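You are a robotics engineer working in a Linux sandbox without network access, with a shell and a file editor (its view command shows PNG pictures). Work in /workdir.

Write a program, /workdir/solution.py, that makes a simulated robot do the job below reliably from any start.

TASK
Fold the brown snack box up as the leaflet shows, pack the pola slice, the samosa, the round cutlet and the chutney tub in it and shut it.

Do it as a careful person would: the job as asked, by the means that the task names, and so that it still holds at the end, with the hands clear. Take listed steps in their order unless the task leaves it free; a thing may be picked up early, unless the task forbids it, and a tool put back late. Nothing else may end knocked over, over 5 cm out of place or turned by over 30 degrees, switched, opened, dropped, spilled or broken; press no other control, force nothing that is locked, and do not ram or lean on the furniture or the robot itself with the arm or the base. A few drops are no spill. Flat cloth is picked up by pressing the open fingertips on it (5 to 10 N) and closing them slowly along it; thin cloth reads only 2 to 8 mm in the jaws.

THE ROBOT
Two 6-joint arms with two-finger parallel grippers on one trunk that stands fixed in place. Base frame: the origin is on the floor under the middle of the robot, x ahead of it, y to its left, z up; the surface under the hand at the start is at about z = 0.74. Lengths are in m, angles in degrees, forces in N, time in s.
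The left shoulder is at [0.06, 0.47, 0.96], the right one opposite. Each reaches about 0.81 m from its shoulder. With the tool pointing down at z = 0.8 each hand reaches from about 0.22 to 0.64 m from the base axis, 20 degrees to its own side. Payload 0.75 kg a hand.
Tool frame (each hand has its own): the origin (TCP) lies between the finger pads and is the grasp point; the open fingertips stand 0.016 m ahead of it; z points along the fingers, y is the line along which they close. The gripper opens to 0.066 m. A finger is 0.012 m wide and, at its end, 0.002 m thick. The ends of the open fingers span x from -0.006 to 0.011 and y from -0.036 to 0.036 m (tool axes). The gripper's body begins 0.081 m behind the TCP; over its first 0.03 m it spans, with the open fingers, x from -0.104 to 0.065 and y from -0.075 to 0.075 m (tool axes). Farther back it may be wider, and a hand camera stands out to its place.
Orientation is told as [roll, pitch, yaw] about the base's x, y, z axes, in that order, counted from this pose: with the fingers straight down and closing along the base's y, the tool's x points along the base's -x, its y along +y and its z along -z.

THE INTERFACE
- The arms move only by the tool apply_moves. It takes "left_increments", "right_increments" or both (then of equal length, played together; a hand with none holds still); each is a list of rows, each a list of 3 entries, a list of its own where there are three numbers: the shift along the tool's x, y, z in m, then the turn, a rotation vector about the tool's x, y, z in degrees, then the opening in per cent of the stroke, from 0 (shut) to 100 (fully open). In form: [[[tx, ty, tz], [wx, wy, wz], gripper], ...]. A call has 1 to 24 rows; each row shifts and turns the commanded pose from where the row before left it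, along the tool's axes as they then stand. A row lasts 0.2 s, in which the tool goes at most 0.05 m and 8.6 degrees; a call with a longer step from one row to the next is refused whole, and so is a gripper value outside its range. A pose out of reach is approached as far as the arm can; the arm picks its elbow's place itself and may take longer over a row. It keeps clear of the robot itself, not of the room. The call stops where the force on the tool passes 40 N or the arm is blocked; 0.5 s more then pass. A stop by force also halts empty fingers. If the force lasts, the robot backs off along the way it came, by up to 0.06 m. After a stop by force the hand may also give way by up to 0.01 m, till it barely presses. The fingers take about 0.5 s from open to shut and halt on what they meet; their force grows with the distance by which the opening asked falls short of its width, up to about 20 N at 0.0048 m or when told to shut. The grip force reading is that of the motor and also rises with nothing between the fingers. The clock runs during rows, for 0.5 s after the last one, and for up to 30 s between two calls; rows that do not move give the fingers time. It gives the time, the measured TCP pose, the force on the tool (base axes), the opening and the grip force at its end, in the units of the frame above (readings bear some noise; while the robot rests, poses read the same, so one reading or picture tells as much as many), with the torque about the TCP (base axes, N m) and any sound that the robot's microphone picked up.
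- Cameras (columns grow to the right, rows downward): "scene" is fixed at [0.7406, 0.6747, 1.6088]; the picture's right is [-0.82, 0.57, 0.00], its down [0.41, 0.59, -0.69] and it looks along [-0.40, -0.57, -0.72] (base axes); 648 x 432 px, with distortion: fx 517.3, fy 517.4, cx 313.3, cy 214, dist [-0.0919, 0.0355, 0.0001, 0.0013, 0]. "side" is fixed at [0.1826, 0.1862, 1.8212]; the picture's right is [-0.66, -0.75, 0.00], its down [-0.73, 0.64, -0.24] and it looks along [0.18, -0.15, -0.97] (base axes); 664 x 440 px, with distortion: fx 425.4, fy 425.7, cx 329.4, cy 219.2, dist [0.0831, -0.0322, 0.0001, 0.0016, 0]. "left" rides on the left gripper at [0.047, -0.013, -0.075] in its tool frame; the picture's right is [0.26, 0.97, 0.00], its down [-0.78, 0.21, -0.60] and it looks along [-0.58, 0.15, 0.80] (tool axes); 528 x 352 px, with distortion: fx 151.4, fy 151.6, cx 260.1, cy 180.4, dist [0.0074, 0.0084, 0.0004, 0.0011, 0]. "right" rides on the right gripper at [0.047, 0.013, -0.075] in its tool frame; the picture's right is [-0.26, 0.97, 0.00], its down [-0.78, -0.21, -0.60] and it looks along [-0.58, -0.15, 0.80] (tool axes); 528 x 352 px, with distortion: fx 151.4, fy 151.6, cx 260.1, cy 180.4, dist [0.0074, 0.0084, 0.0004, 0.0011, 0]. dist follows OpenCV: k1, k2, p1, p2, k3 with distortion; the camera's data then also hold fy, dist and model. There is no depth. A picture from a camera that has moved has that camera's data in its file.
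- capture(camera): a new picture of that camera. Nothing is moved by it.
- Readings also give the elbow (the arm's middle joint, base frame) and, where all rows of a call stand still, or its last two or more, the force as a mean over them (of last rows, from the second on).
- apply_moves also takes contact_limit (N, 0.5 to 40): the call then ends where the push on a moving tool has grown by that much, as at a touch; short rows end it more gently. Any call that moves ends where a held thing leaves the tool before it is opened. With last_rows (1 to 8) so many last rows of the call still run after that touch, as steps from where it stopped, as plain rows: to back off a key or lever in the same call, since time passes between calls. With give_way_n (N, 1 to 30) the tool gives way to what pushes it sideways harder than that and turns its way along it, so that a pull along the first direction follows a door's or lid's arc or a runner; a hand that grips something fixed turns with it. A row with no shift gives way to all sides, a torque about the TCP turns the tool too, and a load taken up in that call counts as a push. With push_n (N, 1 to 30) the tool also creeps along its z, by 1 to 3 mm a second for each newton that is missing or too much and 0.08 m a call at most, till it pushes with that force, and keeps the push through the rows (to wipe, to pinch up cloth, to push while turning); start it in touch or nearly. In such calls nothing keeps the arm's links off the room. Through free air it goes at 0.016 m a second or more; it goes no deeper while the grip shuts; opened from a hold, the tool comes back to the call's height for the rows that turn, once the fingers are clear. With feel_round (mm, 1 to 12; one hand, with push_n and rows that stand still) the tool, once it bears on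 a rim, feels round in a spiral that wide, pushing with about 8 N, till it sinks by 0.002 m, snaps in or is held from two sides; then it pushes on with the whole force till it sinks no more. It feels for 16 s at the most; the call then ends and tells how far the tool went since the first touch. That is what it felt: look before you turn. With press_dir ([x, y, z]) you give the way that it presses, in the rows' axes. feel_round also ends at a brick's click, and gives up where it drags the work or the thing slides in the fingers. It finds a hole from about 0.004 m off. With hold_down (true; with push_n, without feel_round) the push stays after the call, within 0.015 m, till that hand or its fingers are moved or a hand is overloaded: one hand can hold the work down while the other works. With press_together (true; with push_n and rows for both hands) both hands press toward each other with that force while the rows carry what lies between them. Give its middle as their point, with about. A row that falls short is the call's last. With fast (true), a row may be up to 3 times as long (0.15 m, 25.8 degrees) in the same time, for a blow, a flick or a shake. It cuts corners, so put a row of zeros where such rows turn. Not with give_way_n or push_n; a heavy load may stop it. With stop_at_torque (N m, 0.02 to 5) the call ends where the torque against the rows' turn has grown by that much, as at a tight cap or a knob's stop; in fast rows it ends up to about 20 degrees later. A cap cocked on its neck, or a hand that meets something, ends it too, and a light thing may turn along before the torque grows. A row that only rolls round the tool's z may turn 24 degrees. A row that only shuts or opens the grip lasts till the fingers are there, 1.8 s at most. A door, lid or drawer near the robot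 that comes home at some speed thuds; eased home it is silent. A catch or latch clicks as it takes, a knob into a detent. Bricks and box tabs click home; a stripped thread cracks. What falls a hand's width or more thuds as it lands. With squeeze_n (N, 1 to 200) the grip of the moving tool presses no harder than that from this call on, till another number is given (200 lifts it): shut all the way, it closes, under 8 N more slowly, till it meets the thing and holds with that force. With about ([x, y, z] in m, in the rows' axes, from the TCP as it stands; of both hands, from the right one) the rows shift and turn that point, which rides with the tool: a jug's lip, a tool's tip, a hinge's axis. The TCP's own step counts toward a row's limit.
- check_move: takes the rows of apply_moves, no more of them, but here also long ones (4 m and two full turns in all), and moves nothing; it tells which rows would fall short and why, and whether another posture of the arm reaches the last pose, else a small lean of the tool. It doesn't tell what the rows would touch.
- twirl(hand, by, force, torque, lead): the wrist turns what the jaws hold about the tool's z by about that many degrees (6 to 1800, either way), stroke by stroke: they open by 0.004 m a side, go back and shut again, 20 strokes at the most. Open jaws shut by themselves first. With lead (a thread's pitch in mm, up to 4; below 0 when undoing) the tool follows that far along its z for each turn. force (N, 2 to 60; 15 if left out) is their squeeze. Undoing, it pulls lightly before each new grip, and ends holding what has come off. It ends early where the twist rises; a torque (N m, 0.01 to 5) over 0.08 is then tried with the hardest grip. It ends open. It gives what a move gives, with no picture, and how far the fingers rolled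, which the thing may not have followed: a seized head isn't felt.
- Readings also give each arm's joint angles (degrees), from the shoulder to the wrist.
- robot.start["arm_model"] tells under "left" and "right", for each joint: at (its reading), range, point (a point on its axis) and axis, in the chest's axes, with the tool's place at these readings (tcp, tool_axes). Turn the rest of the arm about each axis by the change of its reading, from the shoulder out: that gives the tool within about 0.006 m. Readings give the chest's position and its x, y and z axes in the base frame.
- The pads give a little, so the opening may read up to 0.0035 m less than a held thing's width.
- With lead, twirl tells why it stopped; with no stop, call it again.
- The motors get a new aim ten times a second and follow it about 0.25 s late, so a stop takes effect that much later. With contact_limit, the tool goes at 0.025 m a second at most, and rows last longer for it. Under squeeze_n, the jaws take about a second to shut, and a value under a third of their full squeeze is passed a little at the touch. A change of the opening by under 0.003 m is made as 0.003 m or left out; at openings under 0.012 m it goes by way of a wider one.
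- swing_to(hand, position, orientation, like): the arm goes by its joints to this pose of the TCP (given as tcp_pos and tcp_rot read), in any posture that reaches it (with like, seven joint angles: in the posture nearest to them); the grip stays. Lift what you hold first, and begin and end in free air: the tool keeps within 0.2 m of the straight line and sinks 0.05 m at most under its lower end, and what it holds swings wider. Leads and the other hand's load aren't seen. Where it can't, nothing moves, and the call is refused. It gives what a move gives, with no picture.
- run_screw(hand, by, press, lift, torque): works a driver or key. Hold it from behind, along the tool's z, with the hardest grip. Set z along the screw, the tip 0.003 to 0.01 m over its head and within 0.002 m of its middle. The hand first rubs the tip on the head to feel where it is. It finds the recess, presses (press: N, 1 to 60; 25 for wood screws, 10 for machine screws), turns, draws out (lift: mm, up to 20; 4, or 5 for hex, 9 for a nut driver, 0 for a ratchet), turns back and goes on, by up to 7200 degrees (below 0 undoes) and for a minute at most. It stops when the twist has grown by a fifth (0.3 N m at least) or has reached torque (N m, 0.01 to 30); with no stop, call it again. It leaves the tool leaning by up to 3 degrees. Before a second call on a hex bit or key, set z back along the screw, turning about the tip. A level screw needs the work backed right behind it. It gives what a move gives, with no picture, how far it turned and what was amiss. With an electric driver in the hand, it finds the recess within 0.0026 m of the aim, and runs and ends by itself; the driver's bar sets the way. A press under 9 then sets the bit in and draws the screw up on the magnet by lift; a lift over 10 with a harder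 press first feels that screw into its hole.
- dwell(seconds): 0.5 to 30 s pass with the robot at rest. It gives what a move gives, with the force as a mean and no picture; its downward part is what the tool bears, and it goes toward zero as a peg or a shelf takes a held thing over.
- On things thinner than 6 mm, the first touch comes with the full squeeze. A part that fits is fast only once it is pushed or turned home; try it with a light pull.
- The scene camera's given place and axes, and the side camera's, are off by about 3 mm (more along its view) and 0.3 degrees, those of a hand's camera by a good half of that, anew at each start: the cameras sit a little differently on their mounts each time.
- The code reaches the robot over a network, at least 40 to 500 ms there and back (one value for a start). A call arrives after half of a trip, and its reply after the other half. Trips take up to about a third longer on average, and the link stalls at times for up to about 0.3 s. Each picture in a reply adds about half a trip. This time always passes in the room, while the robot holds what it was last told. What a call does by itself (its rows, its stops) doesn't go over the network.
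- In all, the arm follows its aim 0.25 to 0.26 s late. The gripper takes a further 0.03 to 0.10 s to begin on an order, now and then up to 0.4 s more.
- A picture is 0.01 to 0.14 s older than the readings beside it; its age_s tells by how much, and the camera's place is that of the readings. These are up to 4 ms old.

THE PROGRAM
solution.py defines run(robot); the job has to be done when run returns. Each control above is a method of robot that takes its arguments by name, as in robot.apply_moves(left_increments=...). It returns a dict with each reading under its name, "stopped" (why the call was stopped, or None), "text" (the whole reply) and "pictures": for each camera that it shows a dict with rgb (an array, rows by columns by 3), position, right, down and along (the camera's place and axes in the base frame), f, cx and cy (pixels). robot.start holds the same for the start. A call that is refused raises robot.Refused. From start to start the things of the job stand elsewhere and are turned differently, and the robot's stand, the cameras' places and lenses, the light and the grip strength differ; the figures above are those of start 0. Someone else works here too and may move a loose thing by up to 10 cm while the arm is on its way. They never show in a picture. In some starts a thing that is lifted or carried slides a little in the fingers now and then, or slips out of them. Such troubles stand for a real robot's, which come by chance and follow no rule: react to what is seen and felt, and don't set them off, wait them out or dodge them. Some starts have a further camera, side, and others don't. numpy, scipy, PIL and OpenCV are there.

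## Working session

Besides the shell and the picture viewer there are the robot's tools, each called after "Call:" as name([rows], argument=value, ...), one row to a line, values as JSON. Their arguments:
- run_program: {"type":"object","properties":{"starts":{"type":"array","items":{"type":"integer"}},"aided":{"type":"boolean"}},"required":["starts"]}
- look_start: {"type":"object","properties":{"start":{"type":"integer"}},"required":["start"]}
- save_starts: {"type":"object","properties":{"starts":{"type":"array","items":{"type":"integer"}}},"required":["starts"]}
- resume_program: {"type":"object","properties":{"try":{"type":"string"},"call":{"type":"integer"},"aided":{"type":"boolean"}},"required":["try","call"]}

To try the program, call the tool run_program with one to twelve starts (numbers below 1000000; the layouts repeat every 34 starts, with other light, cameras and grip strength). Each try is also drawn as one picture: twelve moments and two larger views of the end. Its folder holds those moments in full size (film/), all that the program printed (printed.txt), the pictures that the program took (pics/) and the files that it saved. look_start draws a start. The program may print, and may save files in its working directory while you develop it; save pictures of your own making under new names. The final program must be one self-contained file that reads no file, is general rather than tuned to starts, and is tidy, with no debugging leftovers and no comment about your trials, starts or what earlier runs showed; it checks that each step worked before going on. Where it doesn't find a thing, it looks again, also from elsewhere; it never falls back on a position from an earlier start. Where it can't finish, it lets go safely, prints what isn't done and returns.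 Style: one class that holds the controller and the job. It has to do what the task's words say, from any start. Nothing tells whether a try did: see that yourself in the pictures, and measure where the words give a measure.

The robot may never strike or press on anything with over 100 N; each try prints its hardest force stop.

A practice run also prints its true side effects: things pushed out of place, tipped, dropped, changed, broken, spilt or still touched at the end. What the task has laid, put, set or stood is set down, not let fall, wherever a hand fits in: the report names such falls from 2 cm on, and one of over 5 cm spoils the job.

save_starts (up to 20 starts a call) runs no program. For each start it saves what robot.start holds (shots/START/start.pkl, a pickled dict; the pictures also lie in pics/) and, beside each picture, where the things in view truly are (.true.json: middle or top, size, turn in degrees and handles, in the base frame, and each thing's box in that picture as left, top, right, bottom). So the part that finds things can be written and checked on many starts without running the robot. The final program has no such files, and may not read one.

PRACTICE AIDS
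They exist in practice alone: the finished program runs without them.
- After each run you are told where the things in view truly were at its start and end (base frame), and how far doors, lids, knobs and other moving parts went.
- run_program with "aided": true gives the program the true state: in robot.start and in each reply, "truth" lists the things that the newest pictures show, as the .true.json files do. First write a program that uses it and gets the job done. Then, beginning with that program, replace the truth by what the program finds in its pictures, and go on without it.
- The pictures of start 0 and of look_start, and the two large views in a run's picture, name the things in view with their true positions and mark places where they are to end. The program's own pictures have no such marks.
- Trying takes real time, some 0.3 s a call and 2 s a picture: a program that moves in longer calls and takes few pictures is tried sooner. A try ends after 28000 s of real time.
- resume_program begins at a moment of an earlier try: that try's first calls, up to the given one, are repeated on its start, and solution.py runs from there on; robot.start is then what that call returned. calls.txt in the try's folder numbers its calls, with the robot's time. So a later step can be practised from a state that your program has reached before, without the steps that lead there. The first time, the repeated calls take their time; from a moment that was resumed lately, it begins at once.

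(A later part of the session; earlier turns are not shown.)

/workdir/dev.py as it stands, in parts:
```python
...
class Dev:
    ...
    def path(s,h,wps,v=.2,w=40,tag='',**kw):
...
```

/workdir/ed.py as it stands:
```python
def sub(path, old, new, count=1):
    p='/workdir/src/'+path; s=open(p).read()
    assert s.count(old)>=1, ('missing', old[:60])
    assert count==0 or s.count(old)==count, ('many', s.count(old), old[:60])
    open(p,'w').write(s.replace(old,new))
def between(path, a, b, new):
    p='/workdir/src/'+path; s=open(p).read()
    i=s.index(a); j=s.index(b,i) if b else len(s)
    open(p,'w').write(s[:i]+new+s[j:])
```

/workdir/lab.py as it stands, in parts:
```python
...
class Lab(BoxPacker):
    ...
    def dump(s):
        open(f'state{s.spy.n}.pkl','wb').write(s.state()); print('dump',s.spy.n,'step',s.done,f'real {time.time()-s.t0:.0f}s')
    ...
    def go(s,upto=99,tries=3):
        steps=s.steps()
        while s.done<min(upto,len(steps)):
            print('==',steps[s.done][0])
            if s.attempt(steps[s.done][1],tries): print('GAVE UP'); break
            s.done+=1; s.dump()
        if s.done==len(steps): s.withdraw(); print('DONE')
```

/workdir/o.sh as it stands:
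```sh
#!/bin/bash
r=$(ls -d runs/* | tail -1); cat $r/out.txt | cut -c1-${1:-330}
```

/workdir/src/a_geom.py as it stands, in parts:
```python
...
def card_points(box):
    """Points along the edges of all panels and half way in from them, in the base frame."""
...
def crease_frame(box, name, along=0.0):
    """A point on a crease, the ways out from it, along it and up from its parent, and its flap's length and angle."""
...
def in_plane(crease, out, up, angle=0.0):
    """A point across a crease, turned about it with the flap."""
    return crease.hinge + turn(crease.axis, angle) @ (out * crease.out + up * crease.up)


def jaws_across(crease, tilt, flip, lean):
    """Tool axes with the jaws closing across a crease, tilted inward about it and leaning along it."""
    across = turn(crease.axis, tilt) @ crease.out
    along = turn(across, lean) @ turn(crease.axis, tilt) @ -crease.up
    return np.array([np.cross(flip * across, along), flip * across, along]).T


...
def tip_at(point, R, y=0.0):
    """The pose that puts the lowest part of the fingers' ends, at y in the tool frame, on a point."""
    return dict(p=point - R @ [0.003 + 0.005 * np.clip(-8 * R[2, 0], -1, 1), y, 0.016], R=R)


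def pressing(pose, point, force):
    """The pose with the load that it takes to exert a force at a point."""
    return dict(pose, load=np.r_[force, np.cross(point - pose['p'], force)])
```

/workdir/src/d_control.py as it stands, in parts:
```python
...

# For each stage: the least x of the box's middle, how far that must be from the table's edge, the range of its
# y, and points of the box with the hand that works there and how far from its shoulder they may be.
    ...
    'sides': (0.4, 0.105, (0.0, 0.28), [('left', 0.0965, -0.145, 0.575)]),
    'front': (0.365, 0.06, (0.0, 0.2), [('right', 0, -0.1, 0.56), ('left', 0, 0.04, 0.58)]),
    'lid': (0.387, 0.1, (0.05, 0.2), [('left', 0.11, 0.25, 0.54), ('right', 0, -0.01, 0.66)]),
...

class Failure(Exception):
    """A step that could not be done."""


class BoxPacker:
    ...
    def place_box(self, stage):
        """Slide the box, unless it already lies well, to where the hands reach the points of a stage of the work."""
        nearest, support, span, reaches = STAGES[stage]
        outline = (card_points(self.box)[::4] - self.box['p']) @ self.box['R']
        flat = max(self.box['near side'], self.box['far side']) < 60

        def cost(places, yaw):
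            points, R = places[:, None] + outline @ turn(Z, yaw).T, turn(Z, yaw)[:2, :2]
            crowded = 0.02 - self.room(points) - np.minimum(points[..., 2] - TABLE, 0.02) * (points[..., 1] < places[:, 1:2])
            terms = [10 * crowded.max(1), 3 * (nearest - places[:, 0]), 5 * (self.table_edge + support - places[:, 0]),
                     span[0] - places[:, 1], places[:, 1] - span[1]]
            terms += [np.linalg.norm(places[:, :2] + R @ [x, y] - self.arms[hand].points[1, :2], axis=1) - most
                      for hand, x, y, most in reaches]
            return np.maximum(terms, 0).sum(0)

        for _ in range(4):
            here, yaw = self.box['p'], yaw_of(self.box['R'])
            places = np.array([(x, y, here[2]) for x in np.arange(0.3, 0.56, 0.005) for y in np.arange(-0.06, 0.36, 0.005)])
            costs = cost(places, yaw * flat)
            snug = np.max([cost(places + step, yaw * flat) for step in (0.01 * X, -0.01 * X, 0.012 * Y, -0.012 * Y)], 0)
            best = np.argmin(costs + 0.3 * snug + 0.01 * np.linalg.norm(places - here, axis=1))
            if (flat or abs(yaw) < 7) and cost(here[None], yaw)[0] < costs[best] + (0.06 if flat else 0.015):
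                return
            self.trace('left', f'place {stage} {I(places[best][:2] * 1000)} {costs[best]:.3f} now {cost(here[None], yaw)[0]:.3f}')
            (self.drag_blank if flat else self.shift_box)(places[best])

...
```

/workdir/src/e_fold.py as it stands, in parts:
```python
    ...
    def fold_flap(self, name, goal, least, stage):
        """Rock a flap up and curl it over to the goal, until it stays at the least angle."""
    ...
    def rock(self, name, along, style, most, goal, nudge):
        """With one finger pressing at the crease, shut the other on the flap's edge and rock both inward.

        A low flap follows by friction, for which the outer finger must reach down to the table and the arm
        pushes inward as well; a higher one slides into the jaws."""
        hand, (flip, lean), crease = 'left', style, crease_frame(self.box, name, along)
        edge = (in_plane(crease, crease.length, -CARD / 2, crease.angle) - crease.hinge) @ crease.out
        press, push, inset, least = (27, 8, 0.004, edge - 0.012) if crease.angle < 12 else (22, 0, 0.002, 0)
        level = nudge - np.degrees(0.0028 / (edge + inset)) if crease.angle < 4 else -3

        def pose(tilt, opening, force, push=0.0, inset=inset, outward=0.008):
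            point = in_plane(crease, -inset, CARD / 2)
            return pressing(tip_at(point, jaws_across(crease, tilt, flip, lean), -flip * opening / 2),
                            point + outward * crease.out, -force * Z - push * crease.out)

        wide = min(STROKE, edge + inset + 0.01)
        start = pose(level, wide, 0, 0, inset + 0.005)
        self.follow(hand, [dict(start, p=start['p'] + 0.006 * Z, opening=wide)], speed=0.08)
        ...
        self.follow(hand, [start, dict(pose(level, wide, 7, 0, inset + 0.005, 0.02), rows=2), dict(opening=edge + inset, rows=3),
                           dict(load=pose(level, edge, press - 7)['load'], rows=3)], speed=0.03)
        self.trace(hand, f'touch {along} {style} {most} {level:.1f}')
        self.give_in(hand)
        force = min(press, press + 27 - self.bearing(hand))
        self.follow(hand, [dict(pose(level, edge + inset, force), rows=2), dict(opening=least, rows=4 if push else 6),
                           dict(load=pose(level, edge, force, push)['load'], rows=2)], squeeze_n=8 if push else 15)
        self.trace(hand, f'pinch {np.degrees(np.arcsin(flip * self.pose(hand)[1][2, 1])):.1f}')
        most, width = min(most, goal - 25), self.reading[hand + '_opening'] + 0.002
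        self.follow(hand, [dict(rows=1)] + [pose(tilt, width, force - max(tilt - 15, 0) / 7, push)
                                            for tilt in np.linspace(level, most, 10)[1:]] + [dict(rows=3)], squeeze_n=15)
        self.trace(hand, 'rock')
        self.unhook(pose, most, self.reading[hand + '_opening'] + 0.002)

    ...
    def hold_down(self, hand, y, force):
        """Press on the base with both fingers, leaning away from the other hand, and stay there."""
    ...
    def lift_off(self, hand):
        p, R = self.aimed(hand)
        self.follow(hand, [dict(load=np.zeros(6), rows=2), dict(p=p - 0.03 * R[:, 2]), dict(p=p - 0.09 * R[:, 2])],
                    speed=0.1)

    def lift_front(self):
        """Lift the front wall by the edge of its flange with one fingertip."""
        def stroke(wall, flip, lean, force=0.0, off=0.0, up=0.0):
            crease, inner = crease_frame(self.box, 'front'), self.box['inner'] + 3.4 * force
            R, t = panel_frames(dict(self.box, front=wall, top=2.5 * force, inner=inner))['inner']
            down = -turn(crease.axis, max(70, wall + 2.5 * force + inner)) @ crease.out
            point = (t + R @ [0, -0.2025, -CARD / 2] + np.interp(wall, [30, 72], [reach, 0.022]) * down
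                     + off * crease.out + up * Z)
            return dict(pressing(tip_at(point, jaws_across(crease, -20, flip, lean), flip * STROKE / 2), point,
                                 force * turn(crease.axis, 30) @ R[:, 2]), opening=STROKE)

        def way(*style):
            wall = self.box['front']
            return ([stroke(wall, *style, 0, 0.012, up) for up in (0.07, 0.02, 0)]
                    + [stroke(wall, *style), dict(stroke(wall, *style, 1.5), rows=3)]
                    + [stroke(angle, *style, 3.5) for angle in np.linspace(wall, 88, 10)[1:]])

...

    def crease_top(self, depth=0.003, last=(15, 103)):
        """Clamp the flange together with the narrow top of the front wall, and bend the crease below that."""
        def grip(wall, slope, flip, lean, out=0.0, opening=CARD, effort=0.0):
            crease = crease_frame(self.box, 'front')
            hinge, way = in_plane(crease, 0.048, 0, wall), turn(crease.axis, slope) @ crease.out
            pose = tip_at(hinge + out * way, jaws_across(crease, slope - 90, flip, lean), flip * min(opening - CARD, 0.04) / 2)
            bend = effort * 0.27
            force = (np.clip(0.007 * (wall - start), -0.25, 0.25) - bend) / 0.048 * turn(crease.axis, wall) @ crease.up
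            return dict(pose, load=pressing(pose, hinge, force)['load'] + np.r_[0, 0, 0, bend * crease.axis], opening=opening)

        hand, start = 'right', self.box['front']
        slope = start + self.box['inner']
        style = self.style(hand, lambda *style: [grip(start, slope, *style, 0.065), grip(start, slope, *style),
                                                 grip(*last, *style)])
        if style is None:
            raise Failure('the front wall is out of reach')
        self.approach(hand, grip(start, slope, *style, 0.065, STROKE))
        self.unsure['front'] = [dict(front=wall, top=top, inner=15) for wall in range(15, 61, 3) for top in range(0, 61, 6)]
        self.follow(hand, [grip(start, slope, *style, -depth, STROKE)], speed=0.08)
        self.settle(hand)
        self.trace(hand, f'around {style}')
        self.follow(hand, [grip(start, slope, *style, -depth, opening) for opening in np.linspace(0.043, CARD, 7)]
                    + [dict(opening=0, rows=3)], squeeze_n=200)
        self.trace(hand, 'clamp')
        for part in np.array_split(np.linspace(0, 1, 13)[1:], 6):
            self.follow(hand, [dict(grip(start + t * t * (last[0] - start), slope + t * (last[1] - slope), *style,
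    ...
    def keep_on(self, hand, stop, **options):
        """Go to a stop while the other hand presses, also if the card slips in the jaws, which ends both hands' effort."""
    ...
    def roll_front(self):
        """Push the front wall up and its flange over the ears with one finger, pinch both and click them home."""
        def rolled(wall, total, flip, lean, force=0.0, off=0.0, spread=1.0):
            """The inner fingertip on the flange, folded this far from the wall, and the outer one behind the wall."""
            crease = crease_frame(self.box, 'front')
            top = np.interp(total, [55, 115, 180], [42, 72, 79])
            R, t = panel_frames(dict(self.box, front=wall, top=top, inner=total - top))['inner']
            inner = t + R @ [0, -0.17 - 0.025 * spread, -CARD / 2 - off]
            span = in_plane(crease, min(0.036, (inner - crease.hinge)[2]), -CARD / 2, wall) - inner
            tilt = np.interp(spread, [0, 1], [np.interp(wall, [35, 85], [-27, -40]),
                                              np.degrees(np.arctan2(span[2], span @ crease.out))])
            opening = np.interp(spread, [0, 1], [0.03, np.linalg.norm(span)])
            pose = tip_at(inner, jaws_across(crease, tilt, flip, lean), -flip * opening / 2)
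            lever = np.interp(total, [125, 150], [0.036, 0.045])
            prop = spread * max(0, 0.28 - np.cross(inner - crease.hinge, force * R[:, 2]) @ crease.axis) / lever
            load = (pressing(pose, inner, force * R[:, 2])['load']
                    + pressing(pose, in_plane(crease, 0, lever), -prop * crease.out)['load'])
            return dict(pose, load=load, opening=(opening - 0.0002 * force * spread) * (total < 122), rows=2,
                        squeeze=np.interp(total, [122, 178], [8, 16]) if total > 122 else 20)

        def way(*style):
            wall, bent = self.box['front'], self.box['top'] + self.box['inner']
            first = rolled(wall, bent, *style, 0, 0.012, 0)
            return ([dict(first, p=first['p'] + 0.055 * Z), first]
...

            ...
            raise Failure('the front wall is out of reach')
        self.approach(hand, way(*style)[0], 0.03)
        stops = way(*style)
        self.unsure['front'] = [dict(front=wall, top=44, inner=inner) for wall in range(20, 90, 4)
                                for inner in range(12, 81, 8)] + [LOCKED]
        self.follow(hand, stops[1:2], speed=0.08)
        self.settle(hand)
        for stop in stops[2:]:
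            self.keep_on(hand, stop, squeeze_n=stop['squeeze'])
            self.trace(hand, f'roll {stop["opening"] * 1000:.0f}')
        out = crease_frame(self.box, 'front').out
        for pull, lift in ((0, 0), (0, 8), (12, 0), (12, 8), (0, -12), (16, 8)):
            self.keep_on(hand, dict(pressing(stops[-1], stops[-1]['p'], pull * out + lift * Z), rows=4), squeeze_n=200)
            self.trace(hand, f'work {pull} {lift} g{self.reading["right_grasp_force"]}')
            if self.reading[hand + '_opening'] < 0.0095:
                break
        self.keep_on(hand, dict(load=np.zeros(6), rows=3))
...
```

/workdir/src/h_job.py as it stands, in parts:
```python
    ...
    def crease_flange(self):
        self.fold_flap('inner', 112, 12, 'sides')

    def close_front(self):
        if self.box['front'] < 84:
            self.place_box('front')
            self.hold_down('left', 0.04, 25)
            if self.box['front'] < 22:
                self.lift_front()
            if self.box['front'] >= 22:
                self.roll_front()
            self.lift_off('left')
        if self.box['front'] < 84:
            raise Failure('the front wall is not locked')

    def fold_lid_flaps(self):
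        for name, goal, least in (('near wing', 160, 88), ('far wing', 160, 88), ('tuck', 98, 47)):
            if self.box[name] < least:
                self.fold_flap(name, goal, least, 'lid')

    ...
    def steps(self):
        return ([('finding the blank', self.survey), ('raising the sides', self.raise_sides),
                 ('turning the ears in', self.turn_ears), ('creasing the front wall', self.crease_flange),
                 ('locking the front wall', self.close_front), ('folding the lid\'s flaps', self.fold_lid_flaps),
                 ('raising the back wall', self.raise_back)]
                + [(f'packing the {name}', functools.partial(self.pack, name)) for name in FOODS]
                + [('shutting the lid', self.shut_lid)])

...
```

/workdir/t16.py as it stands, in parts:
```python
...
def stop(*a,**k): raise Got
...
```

```bash
cd /workdir; cat runs/030*/out.txt | cut -c1-135 | head -24; echo; cat runs/036*/out.txt | cut -c1-150 | head -24
```

```text
189 sweep 157 l 45,16,38 e 6,-1,6 F 1,1,11 o 50.3 1 T[0.394, 0.202] -1 ns=81.6 fs=139.9 ffe=-7.9 fbe=-8.2
190 off l 93,17,82 e 1,0,-1 F -1,-1,-1 o 50.0 0 T[0.394, 0.202] -1 ns=81.6 fs=82.1
191 fit27 57 0.85 d [6.7 2.9] -0.9 ns=82/82 fs=85/82
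   scan far side 84.0 26.0 13.0 true 82.1
196 sweep 157 l -42,18,37 e -2,1,4 F -9,6,18 o 51.2 4 T[0.394, 0.201] -1 ns=149.1 fs=82.1 nfe=-29.6 nbe=-30.0
197 off l -91,16,84 e 1,-1,1 F 0,0,-3 o 50.0 0 T[0.394, 0.201] -1 ns=86.8 fs=82.1 nfe=-10.8 nbe=-11.1
198 fit28 84 0.75 d [4.4 2.8] -0.1 ns=88/87 nfe=-11/-11 nbe=-11/-11 fs=81/82
   scan near side 87.0 23.0 14.0 true 86.8
dump 200
203 grip (-1, 0) l -109,148,39 e -1,3,-2 F 1,-1,3 o 1.8 34 T[0.393, 0.201] -1 ns=86.7 fs=82.1 nfe=-10.8 nbe=-11.4
205 ear l -62,65,40 e 2,1,-2 F 3,-2,1 o 2.0 32 T[0.39, 0.204] -2 ns=88.7 fs=82.0 nfe=-10.8 nbe=134.0
209 fit29 125 0.83 d [4.9 1.1] 0.4 ns=87/87 nfe=-11/-11 nbe=77/76 fs=82/82
   scan near back ear 78.0 6.0 4.0 true 76.3
211 grip (-1, 0) l 100,141,41 e 1,1,0 F 0,1,2 o 1.8 33 T[0.39, 0.202] -2 ns=86.9 fs=86.8 nfe=-10.8 nbe=76.2
213 ear l 68,68,41 e 0,0,-1 F -4,2,5 o 2.0 33 T[0.391, 0.203] -2 ns=86.9 fs=89.1 nfe=-10.8 nbe=76.2 fbe=135.6
217 fit30 66 0.86 d [3.5 1.9] -0.6 ns=87/87 nfe=-11/-11 nbe=76/76 fs=84/82 fbe=79/77
   scan far back ear 78.0 8.0 4.0 true 77.2
219 grip (1, 0) l -105,-144,39 e 3,1,-1 F -1,1,4 o 1.8 33 T[0.392, 0.203] -1 ns=86.9 fs=82.2 nfe=-10.7 nbe=76.2 fbe=77.2
221 ear l -63,-61,42 e 1,2,-1 F 2,-3,0 o 1.9 33 T[0.391, 0.21] -1 ns=88.7 fs=82.2 nfe=133.5 nbe=76.2 fbe=77.1
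225 fit31 102 0.62 d [4.  1.5] -0.0 ns=87/87 nfe=70/76 nbe=74/76 fs=82/82 fbe=77/77
   scan near front ear 75.0 6.0 4.0 true 76.0
   off near front ear 70.32589158868859 76.0
227 grip (1, 6) l 101,-143,42 e 2,0,1 F 0,0,4 o 1.8 33 T[0.394, 0.209] 0 ns=87.2 fs=86.7 nfe=75.9 nbe=76.2 fbe=77.1
229 ear l 66,-66,42 e -1,0,0 F 0,-1,2 o 2.0 33 T[0.393, 0.211] 0 ns=87.2 fs=89.6 nfe=75.9 ffe=135.6 nbe=76.2 fbe=77.1

329 roll (46, 99, 128, 1) r 8,-143,69 e 2,-2,-2 F -3,-4,1 o 44.9 0 T[0.377, 0.117] 0 front=43.9 top=49.6 inner=35.4 ns=78.6 fs=77.8 nfe=75.8 ffe=77.0 
330 roll (58, 115, 151, 1.5) r 7,-125,64 e 2,-4,-2 F -2,-5,2 o 45.0 0 T[0.377, 0.117] 0 front=51.7 top=56.3 inner=42.5 ns=78.4 fs=77.4 nfe=78.5 ffe=77
331 roll (68, 126, 162, 1) r 8,-114,64 e 3,-4,-1 F -3,-6,2 o 45.4 1 T[0.377, 0.117] 0 front=62.0 top=55.6 inner=43.4 ns=78.4 fs=77.2 nfe=85.2 ffe=87.8
332 roll (76, 135, 172, 1) r 9,-104,65 e 4,-4,0 F -4,-6,3 o 45.2 0 T[0.377, 0.117] 0 front=71.8 top=54.8 inner=43.5 ns=78.9 fs=78.1 nfe=97.8 ffe=101.0
333 roll (80, 150, 195, 2) r 9,-89,67 e 4,1,8 F -4,-5,8 o 42.4 1 T[0.377, 0.117] 0 front=83.5 top=53.9 inner=46.5 ns=84.2 fs=84.2 nfe=112.2 ffe=116.8 
334 roll (85, 170, 220, 3) r 10,-83,64 e 5,5,19 F -6,-8,17 o 38.2 6 T[0.377, 0.117] 0 front=91.6 top=52.2 inner=48.7 ns=89.2 fs=90.4 nfe=121.3 ffe=126
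335 roll (-0.028, 0.005, 0.018, 3) r 10,-84,63 e 4,6,27 F -5,-8,23 o 37.3 12 T[0.377, 0.117] 0 front=91.6 top=48.0 inner=54.7 ns=89.6 fs=91.0 nfe=120.
336 roll (-0.028, 0.004, 0.01, 1) r 10,-84,63 e 5,6,34 F -10,-14,27 o 37.2 13 T[0.377, 0.117] 0 front=91.6 top=48.1 inner=55.1 ns=89.9 fs=91.5 nfe=120
337 roll (-0.02, 0.003, 0.01, 1) r 10,-86,63 e 5,7,34 F -4,-5,20 o 31.9 29 T[0.377, 0.117] 0 front=91.5 top=31.2 inner=76.6 ns=90.1 fs=92.1 nfe=117.1 
338 roll (-0.014, 0.002, 0.01, 2) r 10,-87,63 e 5,8,34 F -6,-6,22 o 29.8 32 T[0.377, 0.117] 0 front=91.5 top=25.5 inner=83.7 ns=90.3 fs=92.2 nfe=115.7
339 roll (-0.011, 0.002, 0.009, 4) r 11,-88,63 e 5,9,35 F -3,-5,23 o 28.6 33 T[0.377, 0.117] 0 front=91.4 top=21.2 inner=88.8 ns=90.3 fs=92.2 nfe=114.
340 roll (-0.008, 0.002, 0.007, 6) r 10,-88,63 e 5,10,37 F -3,-3,26 o 27.6 33 T[0.378, 0.117] 0 front=91.4 top=18.6 inner=92.1 ns=90.4 fs=92.2 nfe=113
   !! 341 apply_moves stopped in row 6 (right hand): the force on the tool passed its limit at 40 N (the readings are from after the stop); the comman
341 shut r 10,-90,61 e 0,0,0 F -2,-3,-1 o 29.4 1 T[0.378, 0.117] 0 front=89.3 top=51.2 inner=64.8 ns=88.5 fs=84.5 nfe=89.5 ffe=92.7 nbe=75.3 fbe=76.3
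dump 341
344 off r 2,-88,135 e 0,0,0 F 1,1,1 o 31.2 0 T[0.379, 0.119] 1 front=52.0 top=45.5 inner=42.8 ns=86.8 fs=82.2 nfe=84.8 ffe=81.3 nbe=75.3 fbe=76.3
345 fit42 72 0.68 d [1.5 3. ] 0.4 front=53/52 top=44/46 inner=42/43 ns=87/87 nfe=85/85 nbe=75/75 fs=84/82 ffe=81/81 fbe=75/76
dump 345
```

```bash
cd /workdir; cat > /tmp/e.py <<'EOF'
from ed import *
sub('e_fold.py', "if crease.angle < 12 else (22, 0, 0.002, 0)\n", "if crease.angle < 12 else (22, 0, 0.002, 0)\n        least = max(least, crease.length * np.cos(np.radians(goal)))\n")
sub('e_fold.py', """        most, width = min(most, goal - 25), self.reading[hand + '_opening'] + 0.002
""", """        width = self.reading[hand + '_opening'] + 0.002
        most = np.clip(goal - max(25, np.degrees(np.arccos(min(1, (width - inset) / crease.length)))), level + 1, most)
""")
sub('e_fold.py', "self.box['inner'] + 3.4 * force", "self.box['inner'] + 4.5 * force")
sub('e_fold.py', "def crease_top(self, depth=0.003, last=(15, 103)):", "def crease_top(self, depth=0.005, last=(15, 103)):")
sub('e_fold.py', "dict(front=wall, top=top, inner=15) for wall", "dict(front=wall, top=top, inner=20) for wall")
sub('e_fold.py', "-0.17 - 0.025 * spread", "-0.17 - spread * np.interp(total, [125, 160], [0.025, 0.02])")
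between('e_fold.py', "            lever = np.interp(total, [125, 150]", "        def way(*style):\n            wall, bent", '''            prop = spread * max(0, 0.28 - np.cross(inner - crease.hinge, force * R[:, 2]) @ crease.axis) / 0.036
            load = (pressing(pose, inner, force * R[:, 2])['load']
                    + pressing(pose, in_plane(crease, 0, 0.036), -prop * crease.out)['load'])
            return dict(pose, load=load * np.interp(total, [122, 142], [1, 0]), rows=2,
                        opening=(opening - 0.0002 * force * spread) * (total < 122))

''')
sub('e_fold.py', "self.keep_on(hand, stop, squeeze_n=stop['squeeze'])", "self.keep_on(hand, stop, squeeze_n=200)")
sub('h_job.py', "self.fold_flap('inner', 112, 12, 'sides')", "self.fold_flap('inner', 84, 34, 'sides')")
between('h_job.py', "    def close_front(self):", "    def fold_lid_flaps", '''    def raise_front(self):
        if self.box['front'] < 30:
            self.place_box('lifting')
            self.hold_down('left', 0.04, 25)
            self.lift_front()
        if self.box['front'] < 30:
            raise Failure('the front wall does not stay up')

    def lock_front(self):
        if self.box['top'] < 25:
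            self.raise_front()
        self.place_box('front')
        self.hold_down('left', 0.04, 25)
        if self.box['top'] < 25:
            self.crease_top()
        if self.box['top'] < 25:
            raise Failure('the top of the front wall is not creased')
        self.roll_front()
        self.lift_off('left')
        if self.box['front'] < 84:
            raise Failure('the front wall is not locked')

''')
sub('h_job.py', "('locking the front wall', self.close_front)", "('locking the front wall', self.lock_front)")
sub('d_control.py', "    'front': (0.365,", "    'lifting': (0.365, 0.06, (0.0, 0.22), [('right', 0, -0.1, 0.56), ('left', 0, 0.04, 0.58)]),\n    'front': (0.365,")
EOF
python3 /tmp/e.py; cat > solution.py <<'EOF'
import sys; sys.path.insert(0,'/workdir')
from lab import *
def run(robot):
    s=Lab(robot,'079_start17',237)
    s.go(4,2)
EOF
grep -n "def map_table" -A42 src/b_vision.py
```

```text
294:def map_table(views, box, step=0.005):
295-    """The x of the table's near edge, and a function that tells how far points are from other things on the table."""
296-    low, high = np.array([0.1, -0.5]), np.array([0.9, 0.9])
297-    bare = np.max([sample(cv2.erode(view['brown'], np.ones((3, 3))), ground_pixels(view, low, high, TABLE, step))
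298-                   for view in views], 0) > 0.5
299-    bare = cv2.morphologyEx(bare.astype('u1'), cv2.MORPH_OPEN, np.ones((7, 7)))
300-    _, parts = cv2.connectedComponents(cv2.morphologyEx(bare, cv2.MORPH_CLOSE, np.ones((2, 2))), connectivity=4)
301-    column, row = ((box['p'][:2] - low) / step).astype(int)
302-    bare = parts == parts[row, column]
303-    edge = int(np.median(bare[row - 25:row + 35].argmax(1)))
304-    bare[:, :edge + 4] = True
305-    room = cv2.distanceTransform(bare.astype('u1'), cv2.DIST_L2, 5) * step
306-    return low[0] + (edge - 1) * step, lambda points: sample(room, (points[..., :2] - low) / step)
307-
308-
309-def _ring(radius, count=24, start=0, span=360, centre=(0, 0)):
310-    angles = np.radians(start + np.linspace(0, span, count, endpoint=span < 360))
311-    return np.c_[np.cos(angles), np.sin(angles)] * radius + centre
312-
313-
314-def _food(colour, height, period, outline, grips):
315-    """A thing to pack: outline in mm, the turn after which it repeats, grips as (jaw direction, x, y, width)."""
316-    return SimpleNamespace(colour=colour, height=height / 1000, period=period, outline=np.array(outline) / 1000,
317-                           grips=[(way, np.array([x, y, 0]) / 1000, width / 1000) for way, x, y, width in grips])
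318-
319-
320-FOODS = {
321-    'pola slice': _food('yellow', 22, 360, np.r_[_ring(1.5, 3, -70, 140, (47, 0)), _ring(78, 5, 162.5, 35, (51, 0))],
322-                        [(90, -3, 0, 38), (98, -3, 0, 38), (82, -3, 0, 38)]),
323-    'samosa': _food('yellow', 19, 120,
324-                    np.concatenate([_ring(6, 5, a - 60, 120, _ring(21.5, 3)[a // 120]) for a in (0, 120, 240)]),
325-                    [(a, *_ring(5.3, 3)[a // 120], 45) for a in (0, 120, 240)]),
326-    'round cutlet': _food('red', 19, 1, _ring(24.5), [(a, 0, 0, 50) for a in range(0, 180, 15)]),
327-    'chutney tub': _food('green', 23, 1, _ring(23.5), [(a, 0, 0, 47) for a in range(0, 180, 15)]),
328-}
329-BOARD = TABLE + 0.01
330-
331-
332-def food_colour(view, colour):
333-    """How much each pixel looks like food of this colour, from 0 to 1."""
334-    red, yellow, _ = against_wood(view)
335-    ramps = dict(yellow=[(yellow - 0.1) / 0.1, (red + 0.3) / 0.06, (view['tan'] - 0.02) / 0.08],
336-                 red=[(red - 0.04) / 0.07, (0.3 - yellow) / 0.08],
```

Call:
resume_program(try="runs/079_start17", call=237, aided=true)

```text
start 17: the program ran to its end; ended at 517 s after 45 calls; force stops 0; side effects: none; picture: runs/096_start17/film.png
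truly, at the start (base frame, m): brown snack box middle [0.393, 0.122, 0.741], turned 32.0 degrees; pola slice middle [0.539, -0.193, 0.761], turned -101.0 degrees; brown snack box inside top [0.392, 0.124, 0.743], turned 32.0 degrees; samosa middle [0.458, -0.177, 0.759], turned -101.0 degrees; round cutlet middle [0.375, -0.16, 0.759], turned 79.0 degrees; chutney tub middle [0.294, -0.144, 0.761], turned -101.0 degrees; small white board middle [0.416, -0.169, 0.745], turned -101.0 degrees; brown snack box left front ear middle [0.358, -0.05, 0.741], turned to -0.0 degrees (shut 90.0, open 0.0); brown snack box left side middle [0.291, 0.058, 0.741], turned to 0.0 degrees (shut 90.0, open 0.0); brown snack box back wall middle [0.327, 0.229, 0.741], turned to -0.0 degrees (shut 90.0, open 0.0); brown snack box left back ear middle [0.225, 0.165, 0.741], turned to 0.0 degrees (shut 90.0, open 0.0); brown snack box inner wall middle [0.488, -0.031, 0.741], turned to 0.0 degrees (shut 90.0, open 0.0); brown snack box wall top middle [0.474, -0.008, 0.741], turned to -0.0 degrees (shut 90.0, open 0.0); brown snack box front wall middle [0.46, 0.015, 0.741], turned to -0.0 degrees (shut 90.0, open 0.0); brown snack box right side middle [0.496, 0.186, 0.741], turned to 0.0 degrees (shut 90.0, open 0.0); brown snack box right back ear middle [0.429, 0.292, 0.741], turned to 0.0 degrees (shut 90.0, open 0.0)
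truly, at the end (base frame, m): brown snack box middle [0.414, 0.262, 0.742], turned -4.0 degrees; pola slice middle [0.539, -0.193, 0.761], turned -101.0 degrees; brown snack box inside top [0.414, 0.264, 0.743], turned -4.0 degrees; samosa middle [0.458, -0.177, 0.759], turned -101.0 degrees; round cutlet middle [0.375, -0.16, 0.759], turned 79.0 degrees; chutney tub middle [0.294, -0.144, 0.761], turned -101.0 degrees; brown snack box inner wall middle [0.402, 0.089, 0.759], turned to 36.0 degrees (shut 90.0, open 0.0); brown snack box wall top middle [0.403, 0.109, 0.742], turned to 8.0 degrees (shut 90.0, open 0.0); brown snack box front wall middle [0.405, 0.137, 0.742], turned to -0.1 degrees (shut 90.0, open 0.0); brown snack box right front ear middle [0.479, 0.158, 0.77], turned to 87.4 degrees (shut 90.0, open 0.0); brown snack box left front ear middle [0.336, 0.168, 0.769], turned to 87.3 degrees (shut 90.0, open 0.0); brown snack box right side middle [0.514, 0.255, 0.765], turned to 80.5 degrees (shut 90.0, open 0.0); brown snack box left side middle [0.314, 0.269, 0.765], turned to 82.0 degrees (shut 90.0, open 0.0); small white board middle [0.416, -0.169, 0.745], turned -101.0 degrees; brown snack box right back ear middle [0.494, 0.355, 0.77], turned to 90.4 degrees (shut 90.0, open 0.0); brown snack box left back ear middle [0.348, 0.365, 0.769], turned to 90.4 degrees (shut 90.0, open 0.0)
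truly, parts that move: brown snack box left front ear turns from 90 (shut) to 0 (open) degrees: -0 at the start, -0 to 87.8 on the way, 87.3 at the end; brown snack box left side turns from 90 (shut) to 0 (open) degrees: 0 at the start, 0 to 82.2 on the way, 82 at the end; brown snack box back wall turns from 90 (shut) to 0 (open) degrees: -0 at the start, -0 to -0 on the way, -0 at the end; brown snack box left back ear turns from 90 (shut) to 0 (open) degrees: 0 at the start, 0 to 91 on the way, 90.4 at the end; brown snack box inner wall turns from 90 (shut) to 0 (open) degrees: 0 at the start, 0 to 68.5 on the way, 36 at the end; brown snack box wall top turns from 90 (shut) to 0 (open) degrees: -0 at the start, -0.8 to 23.2 on the way, 8 at the end; brown snack box front wall turns from 90 (shut) to 0 (open) degrees: -0 at the start, -0.2 to 0.6 on the way, -0.1 at the end; brown snack box right side turns from 90 (shut) to 0 (open) degrees: 0 at the start, 0 to 80.6 on the way, 80.5 at the end
```

```bash
cd /workdir; ./o.sh 200 | head -50; tail -3 $(ls -d runs/* | tail -1)/printed.txt
```

```text
== creasing the front wall
240 FIT 105 0.74 d -1,-2 0.5 
244 touch 0.0 (-1, 0) 42 -3.2 l 2,-179,17 e -1,-1,-1 F -1,0,21 o 50.5 ns=82 nbe=91 T=411,249,-3
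245 pinch -3.2 l 2,-179,16 e -1,-1,-1 F 1,-10,24 o 49.8 
246 rock l 1,-158,29 e -2,3,-3 F 1,-9,23 o 42.4 top=4 inner=40 T=413,254,-3
248 off l 2,-180,82 e -1,-2,-3 F 0,0,-3 o 65.9 top=-1 inner=15 T=413,255,-3
251 FIT 293 0.79 d -1,0 -0.3 inner=13/15
254 FIT 95 0.76 d -1,-1 -0.3 
259 touch 0.0 (-1, 0) 42 -3.0 l 2,-178,16 e -1,1,-1 F 3,-2,16 o 49.6 T=413,253,-3
260 pinch -3.0 l 2,-178,16 e -1,1,-2 F 2,-2,19 o 49.4 top=0
261 rock l 0,-159,29 e -3,3,-3 F 1,-1,17 o 39.3 top=6 inner=56 T=414,257,-4
263 off l 2,-180,85 e -1,0,1 F 1,0,-3 o 65.9 top=0 inner=25 T=414,258,-4
266 FIT 281 0.80 d -2,0 -0.1 inner=23/25
269 FIT 88 0.78 d -1,-1 -0.1 
275 touch 0.0 (-1, 0) 42 -3.0 l 5,-177,16 e 2,1,-1 F -2,1,16 o 46.8 T=414,256,-4
276 pinch -4.4 l 8,-163,17 e 5,14,-1 F -6,9,28 o 11.2 top=12 inner=64 T=415,252,-4
277 rock l 4,-156,18 e 1,2,-1 F 6,-6,13 o 8.5 top=23 inner=68 T=414,254,-4
279 off l 8,-174,81 e 5,5,-3 F 0,0,-2 o 65.9 top=8 inner=36 T=414,262,-4
282 BADFIT 273 0.79 d -2,0 0.1 inner=44/36!
dump 282 step 4 real 42s
```

```bash
cd /workdir; cat > /tmp/e.py <<'EOF'
from ed import *
between('d_control.py', "# For each stage:", "class Failure", '''# For each stage: the least x of the box's middle, how far that must be from the table's edge, the range of its y, how
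# far before it the table must be free, and points of the box with the hand that works there and its longest reach.
STAGES = {
    'blank': (0.35, 0.05, (0.0, 0.24), 0, [('left', 0.0965, 0, 0.55)]),
    'sides': (0.4, 0.105, (0.0, 0.28), 0, [('left', 0.0965, -0.145, 0.575)]),
    'lifting': (0.365, 0.06, (0.0, 0.2), 0.2, [('right', 0, -0.1, 0.56), ('left', 0, 0.04, 0.58)]),
    'front': (0.365, 0.06, (0.0, 0.2), 0.16, [('right', 0, -0.1, 0.56), ('left', 0, 0.04, 0.58)]),
    'lid': (0.387, 0.1, (0.05, 0.2), 0, [('left', 0.11, 0.25, 0.54), ('right', 0, -0.01, 0.66)]),
    'packing': (0.375, 0.06, (0.02, 0.2), 0.125, [('right', 0.04, 0.04, 0.665), ('left', 0, 0.02, 0.6)]),
}


''')
sub('d_control.py', "nearest, support, span, reaches = STAGES[stage]", "nearest, support, span, free, reaches = STAGES[stage]")
sub('d_control.py', """        outline = (card_points(self.box)[::4] - self.box['p']) @ self.box['R']
""", """        outline = np.r_[(card_points(self.box)[::4] - self.box['p']) @ self.box['R'], [(-0.02, -free, 0), (0.02, -free, 0)]]
""")
between('h_job.py', "    def raise_front(self):", "    def fold_lid_flaps", '''    def hold_at(self, stage):
        """Have the box at the place for a stage, held down by the left hand."""
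        self.place_box(stage)
        if not self.arms['left'].load.any():
            self.hold_down('left', 0.04, 25)

    def lock_front(self):
        if self.box['top'] < 25:
            if self.box['front'] < 25:
                self.hold_at('lifting')
                self.lift_front()
            if self.box['front'] < 25:
                raise Failure('the front wall does not stay up')
            self.hold_at('front')
            self.crease_top()
        if self.box['top'] < 25:
            raise Failure('the top of the front wall is not creased')
        self.hold_at('front')
        self.roll_front()
        self.lift_off('left')
        if self.box['front'] < 84:
            raise Failure('the front wall is not locked')

''')
sub('d_control.py', """            (self.drag_blank if flat""", """            if self.arms['left'].load.any():
                self.lift_off('left')
            (self.drag_blank if flat""")
EOF
python3 /tmp/e.py; cat > solution.py <<'EOF'
import sys; sys.path.insert(0,'/workdir')
from lab import *
def run(robot):
    s=Lab(robot,'096_start17',282)
    for f in ('lift_front','crease_top'):
        def wrap(g):
            def h(*a): g(*a); s.dump()
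            return h
        s.__class__=type('L',(s.__class__,),{f:wrap(getattr(s.__class__,f))})
    s.go(5,1)
EOF
```

```text
(no output)
```

Call:
resume_program(try="runs/096_start17", call=282, aided=true)

```text
start 17: the program ran to its end; ended at 707 s after 114 calls; force stops 1, the hardest at 40 N; side effects: snack box is still touched; snack box inner is still touched; picture: runs/097_start17/film.png
truly, at the start (base frame, m): brown snack box middle [0.393, 0.122, 0.741], turned 32.0 degrees; pola slice middle [0.539, -0.193, 0.761], turned -101.0 degrees; brown snack box inside top [0.392, 0.124, 0.743], turned 32.0 degrees; samosa middle [0.458, -0.177, 0.759], turned -101.0 degrees; round cutlet middle [0.375, -0.16, 0.759], turned 79.0 degrees; chutney tub middle [0.294, -0.144, 0.761], turned -101.0 degrees; small white board middle [0.416, -0.169, 0.745], turned -101.0 degrees; brown snack box left front ear middle [0.358, -0.05, 0.741], turned to -0.0 degrees (shut 90.0, open 0.0); brown snack box left side middle [0.291, 0.058, 0.741], turned to 0.0 degrees (shut 90.0, open 0.0); brown snack box back wall middle [0.327, 0.229, 0.741], turned to -0.0 degrees (shut 90.0, open 0.0); brown snack box left back ear middle [0.225, 0.165, 0.741], turned to 0.0 degrees (shut 90.0, open 0.0); brown snack box inner wall middle [0.488, -0.031, 0.741], turned to 0.0 degrees (shut 90.0, open 0.0); brown snack box wall top middle [0.474, -0.008, 0.741], turned to -0.0 degrees (shut 90.0, open 0.0); brown snack box front wall middle [0.46, 0.015, 0.741], turned to -0.0 degrees (shut 90.0, open 0.0); brown snack box right side middle [0.496, 0.186, 0.741], turned to 0.0 degrees (shut 90.0, open 0.0); brown snack box right back ear middle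 [0.429, 0.292, 0.741], turned to 0.0 degrees (shut 90.0, open 0.0)
truly, at the end (base frame, m): brown snack box middle [0.375, 0.097, 0.741], turned 1.0 degrees; pola slice middle [0.539, -0.193, 0.761], turned -101.0 degrees; brown snack box inside top [0.375, 0.098, 0.743], turned 1.0 degrees; samosa middle [0.458, -0.177, 0.759], turned -101.0 degrees; round cutlet middle [0.375, -0.16, 0.759], turned 79.0 degrees; chutney tub middle [0.294, -0.144, 0.761], turned -101.0 degrees; brown snack box inner wall middle [0.376, -0.021, 0.784], turned to 72.3 degrees (shut 90.0, open 0.0); brown snack box wall top middle [0.376, -0.044, 0.773], turned to 54.0 degrees (shut 90.0, open 0.0); brown snack box front wall middle [0.376, -0.024, 0.756], turned to 35.5 degrees (shut 90.0, open 0.0); brown snack box right front ear middle [0.446, 0.004, 0.769], turned to 100.3 degrees (shut 90.0, open 0.0); brown snack box back wall middle [0.374, 0.223, 0.742], turned to 0.2 degrees (shut 90.0, open 0.0); brown snack box left front ear middle [0.306, 0.003, 0.768], turned to 100.4 degrees (shut 90.0, open 0.0); brown snack box right back ear middle [0.446, 0.196, 0.768], turned to 90.0 degrees (shut 90.0, open 0.0); brown snack box left back ear middle [0.302, 0.194, 0.768], turned to 90.2 degrees (shut 90.0, open 0.0); brown snack box right side middle [0.474, 0.098, 0.766], turned to 83.7 degrees (shut 90.0, open 0.0); brown snack box left side middle [0.276, 0.096, 0.766], turned to 84.1 degrees (shut 90.0, open 0.0)
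truly, parts that move: brown snack box left front ear turns from 90 (shut) to 0 (open) degrees: -0 at the start, -0 to 105.5 on the way, 100.4 at the end; brown snack box left side turns from 90 (shut) to 0 (open) degrees: 0 at the start, 0 to 90.2 on the way, 84.1 at the end; brown snack box back wall turns from 90 (shut) to 0 (open) degrees: -0 at the start, -0 to 0.8 on the way, 0.2 at the end; brown snack box left back ear turns from 90 (shut) to 0 (open) degrees: 0 at the start, 0 to 91 on the way, 90.2 at the end; brown snack box inner wall turns from 90 (shut) to 0 (open) degrees: 0 at the start, 0 to 113 on the way, 72.3 at the end; brown snack box wall top turns from 90 (shut) to 0 (open) degrees: -0 at the start, -0.8 to 82 on the way, 54 at the end; brown snack box front wall turns from 90 (shut) to 0 (open) degrees: -0 at the start, -0.2 to 91.3 on the way, 35.5 at the end; brown snack box right side turns from 90 (shut) to 0 (open) degrees: 0 at the start, 0 to 89.8 on the way, 83.7 at the end
```

```bash
cd /workdir; ./o.sh 200 | head -80; tail -3 $(ls -d runs/* | tail -1)/printed.txt
```

```text
== locking the front wall
282 place lifting 370,140 0.037 now 0.228 l 8,-179,82 e 5,5,-3 F 1,0,-2 o 65.9 
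284 FIT 83 0.71 d -3,2 0.1 
285 grip near side 0 (-1, 0) l -98,1,35 e -1,4,-4 F -1,0,3 o 2.2 ns=89 T=410,262,-4
288 FIT 69 0.68 d -2,2 0.8 
293 FIT 350 0.77 d -1,0 0.5 
295 hold l 2,49,16 e 2,2,-1 F -1,1,24 o 40.5 ns=82 T=375,133,0
297 FIT 102 0.81 d -1,0 0.5 
301 under (-1, 0) 14 r 4,-172,46 e 1,0,1 F 0,-1,-2 o 65.9 
303 lifted r 3,-58,91 e 0,-3,-2 F -5,-8,4 o 65.9 front=76 top=19 inner=66
304 off r 4,-123,137 e 1,-1,-2 F 0,0,-2 o 65.9 front=39 top=8 inner=37
305 FIT 90 0.71 d -2,-1 0.5 front=41/39
dump 305 step 4 real 23s
305 place front 370,100 0.003 now 0.034 l 3,50,16 e 2,2,-1 F -2,4,29 o 40.5 
310 FIT 69 0.61 d -2,1 0.6 
311 grip near side 0 (-1, 0) l -96,-1,37 e 1,2,-3 F 0,-1,4 o 2.2 ns=89
314 FIT 76 0.62 d -2,0 0.0 
317 FIT 80 0.62 d -2,-1 -0.1 
319 hold l 2,49,16 e 2,3,-1 F -2,1,23 o 40.3 ns=82 T=375,96,1
322 FIT 75 0.67 d -3,0 0.4 
326 around (-1, 0) r 4,-118,45 e 1,1,0 F 2,2,-3 o 65.9 
327 clamp r 0,-127,48 e -3,11,5 F 6,13,-5 o 6.6 front=58 top=13 inner=27 T=374,95,0
328 lower 0.17 r -1,-128,48 e -4,11,4 F -2,4,3 o 7.1 top=17 T=373,94,0
329 lower 0.33 r -1,-128,48 e -4,11,4 F -1,7,4 o 7.8 front=56 top=20 inner=28
330 lower 0.50 r -1,-129,47 e -4,11,5 F -2,6,4 o 9.0 front=54 top=22
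331 lower 0.67 r -1,-130,47 e -4,12,8 F -3,4,9 o 9.7 front=52 top=26
332 lower 0.83 r -1,-132,45 e -4,11,10 F -3,3,13 o 10.6 front=48 top=37
333 lower 1.00 r -1,-141,32 e -4,3,2 F -3,-1,11 o 11.6 front=21 top=79 inner=20
334 dwell r 0,-148,25 e -3,-3,-4 F -2,-1,5 o 2.7 front=9 top=82 inner=19 T=373,95,0
336 off r 2,-123,112 e -1,1,0 F 0,0,-2 o 65.8 front=31 top=45 inner=28
339 FIT 292 0.80 d -1,0 0.3 front=29/31 top=54/45! inner=20/28!
dump 339 step 4 real 58s
342 FIT 76 0.91 d 0,0 0.1 
347 roll 30 r 5,-166,52 e 2,-3,-1 F -4,-5,0 o 29.7 inner=30
348 roll 30 r 5,-158,57 e 2,-2,-2 F -2,-4,1 o 29.5 front=40 top=46 inner=34
349 roll 30 r 5,-147,61 e 2,-1,-2 F -3,-4,2 o 29.5 front=49 top=49 inner=36
350 roll 30 r 4,-138,62 e 1,-2,-3 F -3,-5,2 o 29.5 front=54 top=54 inner=39
351 roll 30 r 3,-128,61 e 0,-2,-4 F -3,-5,3 o 29.8 front=55 top=59 inner=43
352 roll 30 r 3,-120,59 e 0,-4,-4 F -4,-6,5 o 30.4 front=65 top=58 inner=45 ffe=92
353 roll 30 r 4,-110,57 e 1,-4,-3 F -5,-8,10 o 30.7 front=77 ns=83 fs=83 nfe=101 ffe=108
354 roll 34 r 5,-100,55 e 2,-5,-6 F -4,-9,2 o 34.6 front=89 top=52 inner=43 nfe=94 ffe=104
355 roll 50 r 1,-88,61 e -2,0,-2 F -2,-10,0 o 51.2 front=91 top=45 inner=38 fs=82 nfe=97 ffe=98
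356 roll 48 r 1,-86,59 e -2,0,-2 F -4,-7,4 o 48.4 top=44 inner=49 ns=82
357 roll 46 r 1,-85,57 e -2,-1,-1 F -5,-7,7 o 45.6 top=40 inner=60 ffe=96
358 roll 44 r 2,-87,48 e -1,-5,-7 F -3,-7,2 o 42.7 front=87 top=63 ns=86 fs=86 nfe=90 ffe=90
359 roll 42 r 2,-85,46 e -1,-3,-6 F -3,-6,3 o 42.7 top=66
360 roll 0 r 6,-95,44 e 3,-12,-2 F -2,-7,16 o 11.6 front=91 top=70 inner=101 ns=88 fs=88 nfe=91 ffe=91 T=375,97,1
361 roll 0 r 7,-97,44 e 4,-11,2 F -4,-8,5 o 8.3 top=68 inner=112 nfe=90 ffe=90
362 roll 0 r 7,-97,44 e 4,-9,5 F -2,-5,6 o 8.3 
363 roll 0 r 7,-97,44 e 4,-6,7 F -2,-2,8 o 8.3 
364 roll 0 r 7,-97,44 e 4,-4,9 F 1,0,7 o 8.3 
365 roll 0 r 7,-97,45 e 4,-2,11 F 2,1,7 o 8.3 top=67 inner=113
366 roll 0 r 7,-97,44 e 4,1,11 F 2,2,8 o 8.3 
367 work 0 0 g33.1 r 7,-97,44 e 4,1,11 F 2,2,7 o 8.1 
369 press 0.026876706374588943 14 r 7,-97,44 e 4,0,0 F 1,1,3 o 8.5 
370 press 0.026876706374588943 22 r 7,-98,44 e 4,0,0 F 4,4,10 o 8.5 
371 press 0.026876706374588943 29 r 6,-98,44 e 3,-1,-1 F 2,2,16 o 8.7 
372 press 0.026876706374588943 35 r 3,-98,35 e 0,-1,-10 F 6,10,12 o 9.0 top=69 inner=111
374 open r 1,-98,92 e -2,0,-2 F 0,-1,-2 o 20.0 front=52 top=43 inner=67 ns=82 fs=81 nfe=88 ffe=87 T=374,96,0
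377 press 0.0505 14 r 2,-96,66 e -1,0,-2 F 3,6,15 o 0.0 front=50 top=47 inner=76 ns=90 fs=90 nfe=89 ffe=92
381 press 0.047165060841771966 14 r 4,-95,66 e 1,-2,2 F 4,3,7 o 2.9 front=40 top=55 inner=71 ns=89 fs=89 nfe=94 ffe=95 T=375,96,0
382 press 0.047165060841771966 22 r 4,-95,67 e 1,-2,2 F 0,-2,15 o 0.0 front=39 top=53 inner=73
383 press 0.047165060841771966 29 r 4,-95,67 e 1,-2,2 F 0,-1,20 o 0.0 
384 press 0.047165060841771966 35 r 4,-96,67 e 1,-2,2 F 0,-2,24 o 0.0 top=52 inner=74 nfe=95 ffe=96
386 open r 4,-96,111 e 1,-2,-3 F 0,-1,-2 o 20.0 front=42 top=45 inner=67 ns=82 fs=81 nfe=88 ffe=88
393 press 0.0505 14 r -2,-96,49 e -5,-5,-19 F 2,2,3 o 0.0 front=30 top=47 inner=74 ffe=83
   !! 396 apply_moves stopped in row 6 (right hand): the force on the tool passed its limit at 40 N (the reading []
396 TROUBLE the right arm was stopped l 2,50,17 e 0,0,0 F -1,3,7 o 40.5 front=36 top=54 inner=72 ns=84 fs=84 nfe=100 ffe=100 fbe=90 T=375,97,1
GAVE UP
```

```bash
cd /workdir; cat > solution.py <<'EOF'
import sys; sys.path.insert(0,'/workdir')
from lab import *
class L(Lab):
    def trace(s,h,tag=''):
        if not tag.startswith('roll'): super().trace(h,tag+' [%.1f %.1f %.1f|%.1f %.1f] g%.0f'%(*[s.spy.T[n]['now'] for n in ('front wall','wall top','inner wall','left side','right side')],s.reading['right_grasp_force']))
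    def click_home(s,style):
        s.style_=style; s.dump()
        h='right'; crease=crease_frame(s.box,'front')
        def pose(force=0,tilt=0,out=0):
            return dict(pressing(tip_at(point,jaws_across(crease,tilt,*style)),point,-force*Z+out*crease.out),opening=0,rows=3)
        p,R=s.pose(h); point=p+R@[.003,0,.016]
        s.keep_on(h,pose()); s.trace(h,'rest')
        for tilt in (-3,5): s.keep_on(h,pose(8,tilt),squeeze_n=200); s.trace(h,f'tilt {tilt}')
        s.keep_on(h,pose(15,0),squeeze_n=200); s.trace(h,f'tilt 0')
        for out in (8,-8,0): s.keep_on(h,pose(20,0,out),squeeze_n=200); s.trace(h,f'out {out}')
        for f in (27,33,39): s.keep_on(h,pose(f),squeeze_n=200); s.trace(h,f'full {f}')
        for sq in (20,16,13,10): s.keep_on(h,pose(35),squeeze_n=sq); s.trace(h,f'sq {sq}')
        raise SystemExit
def run(robot):
    s=L(robot,'097_start17',339)
    try: s.roll_front()
    except SystemExit: pass
EOF
```

```text
(no output)
```

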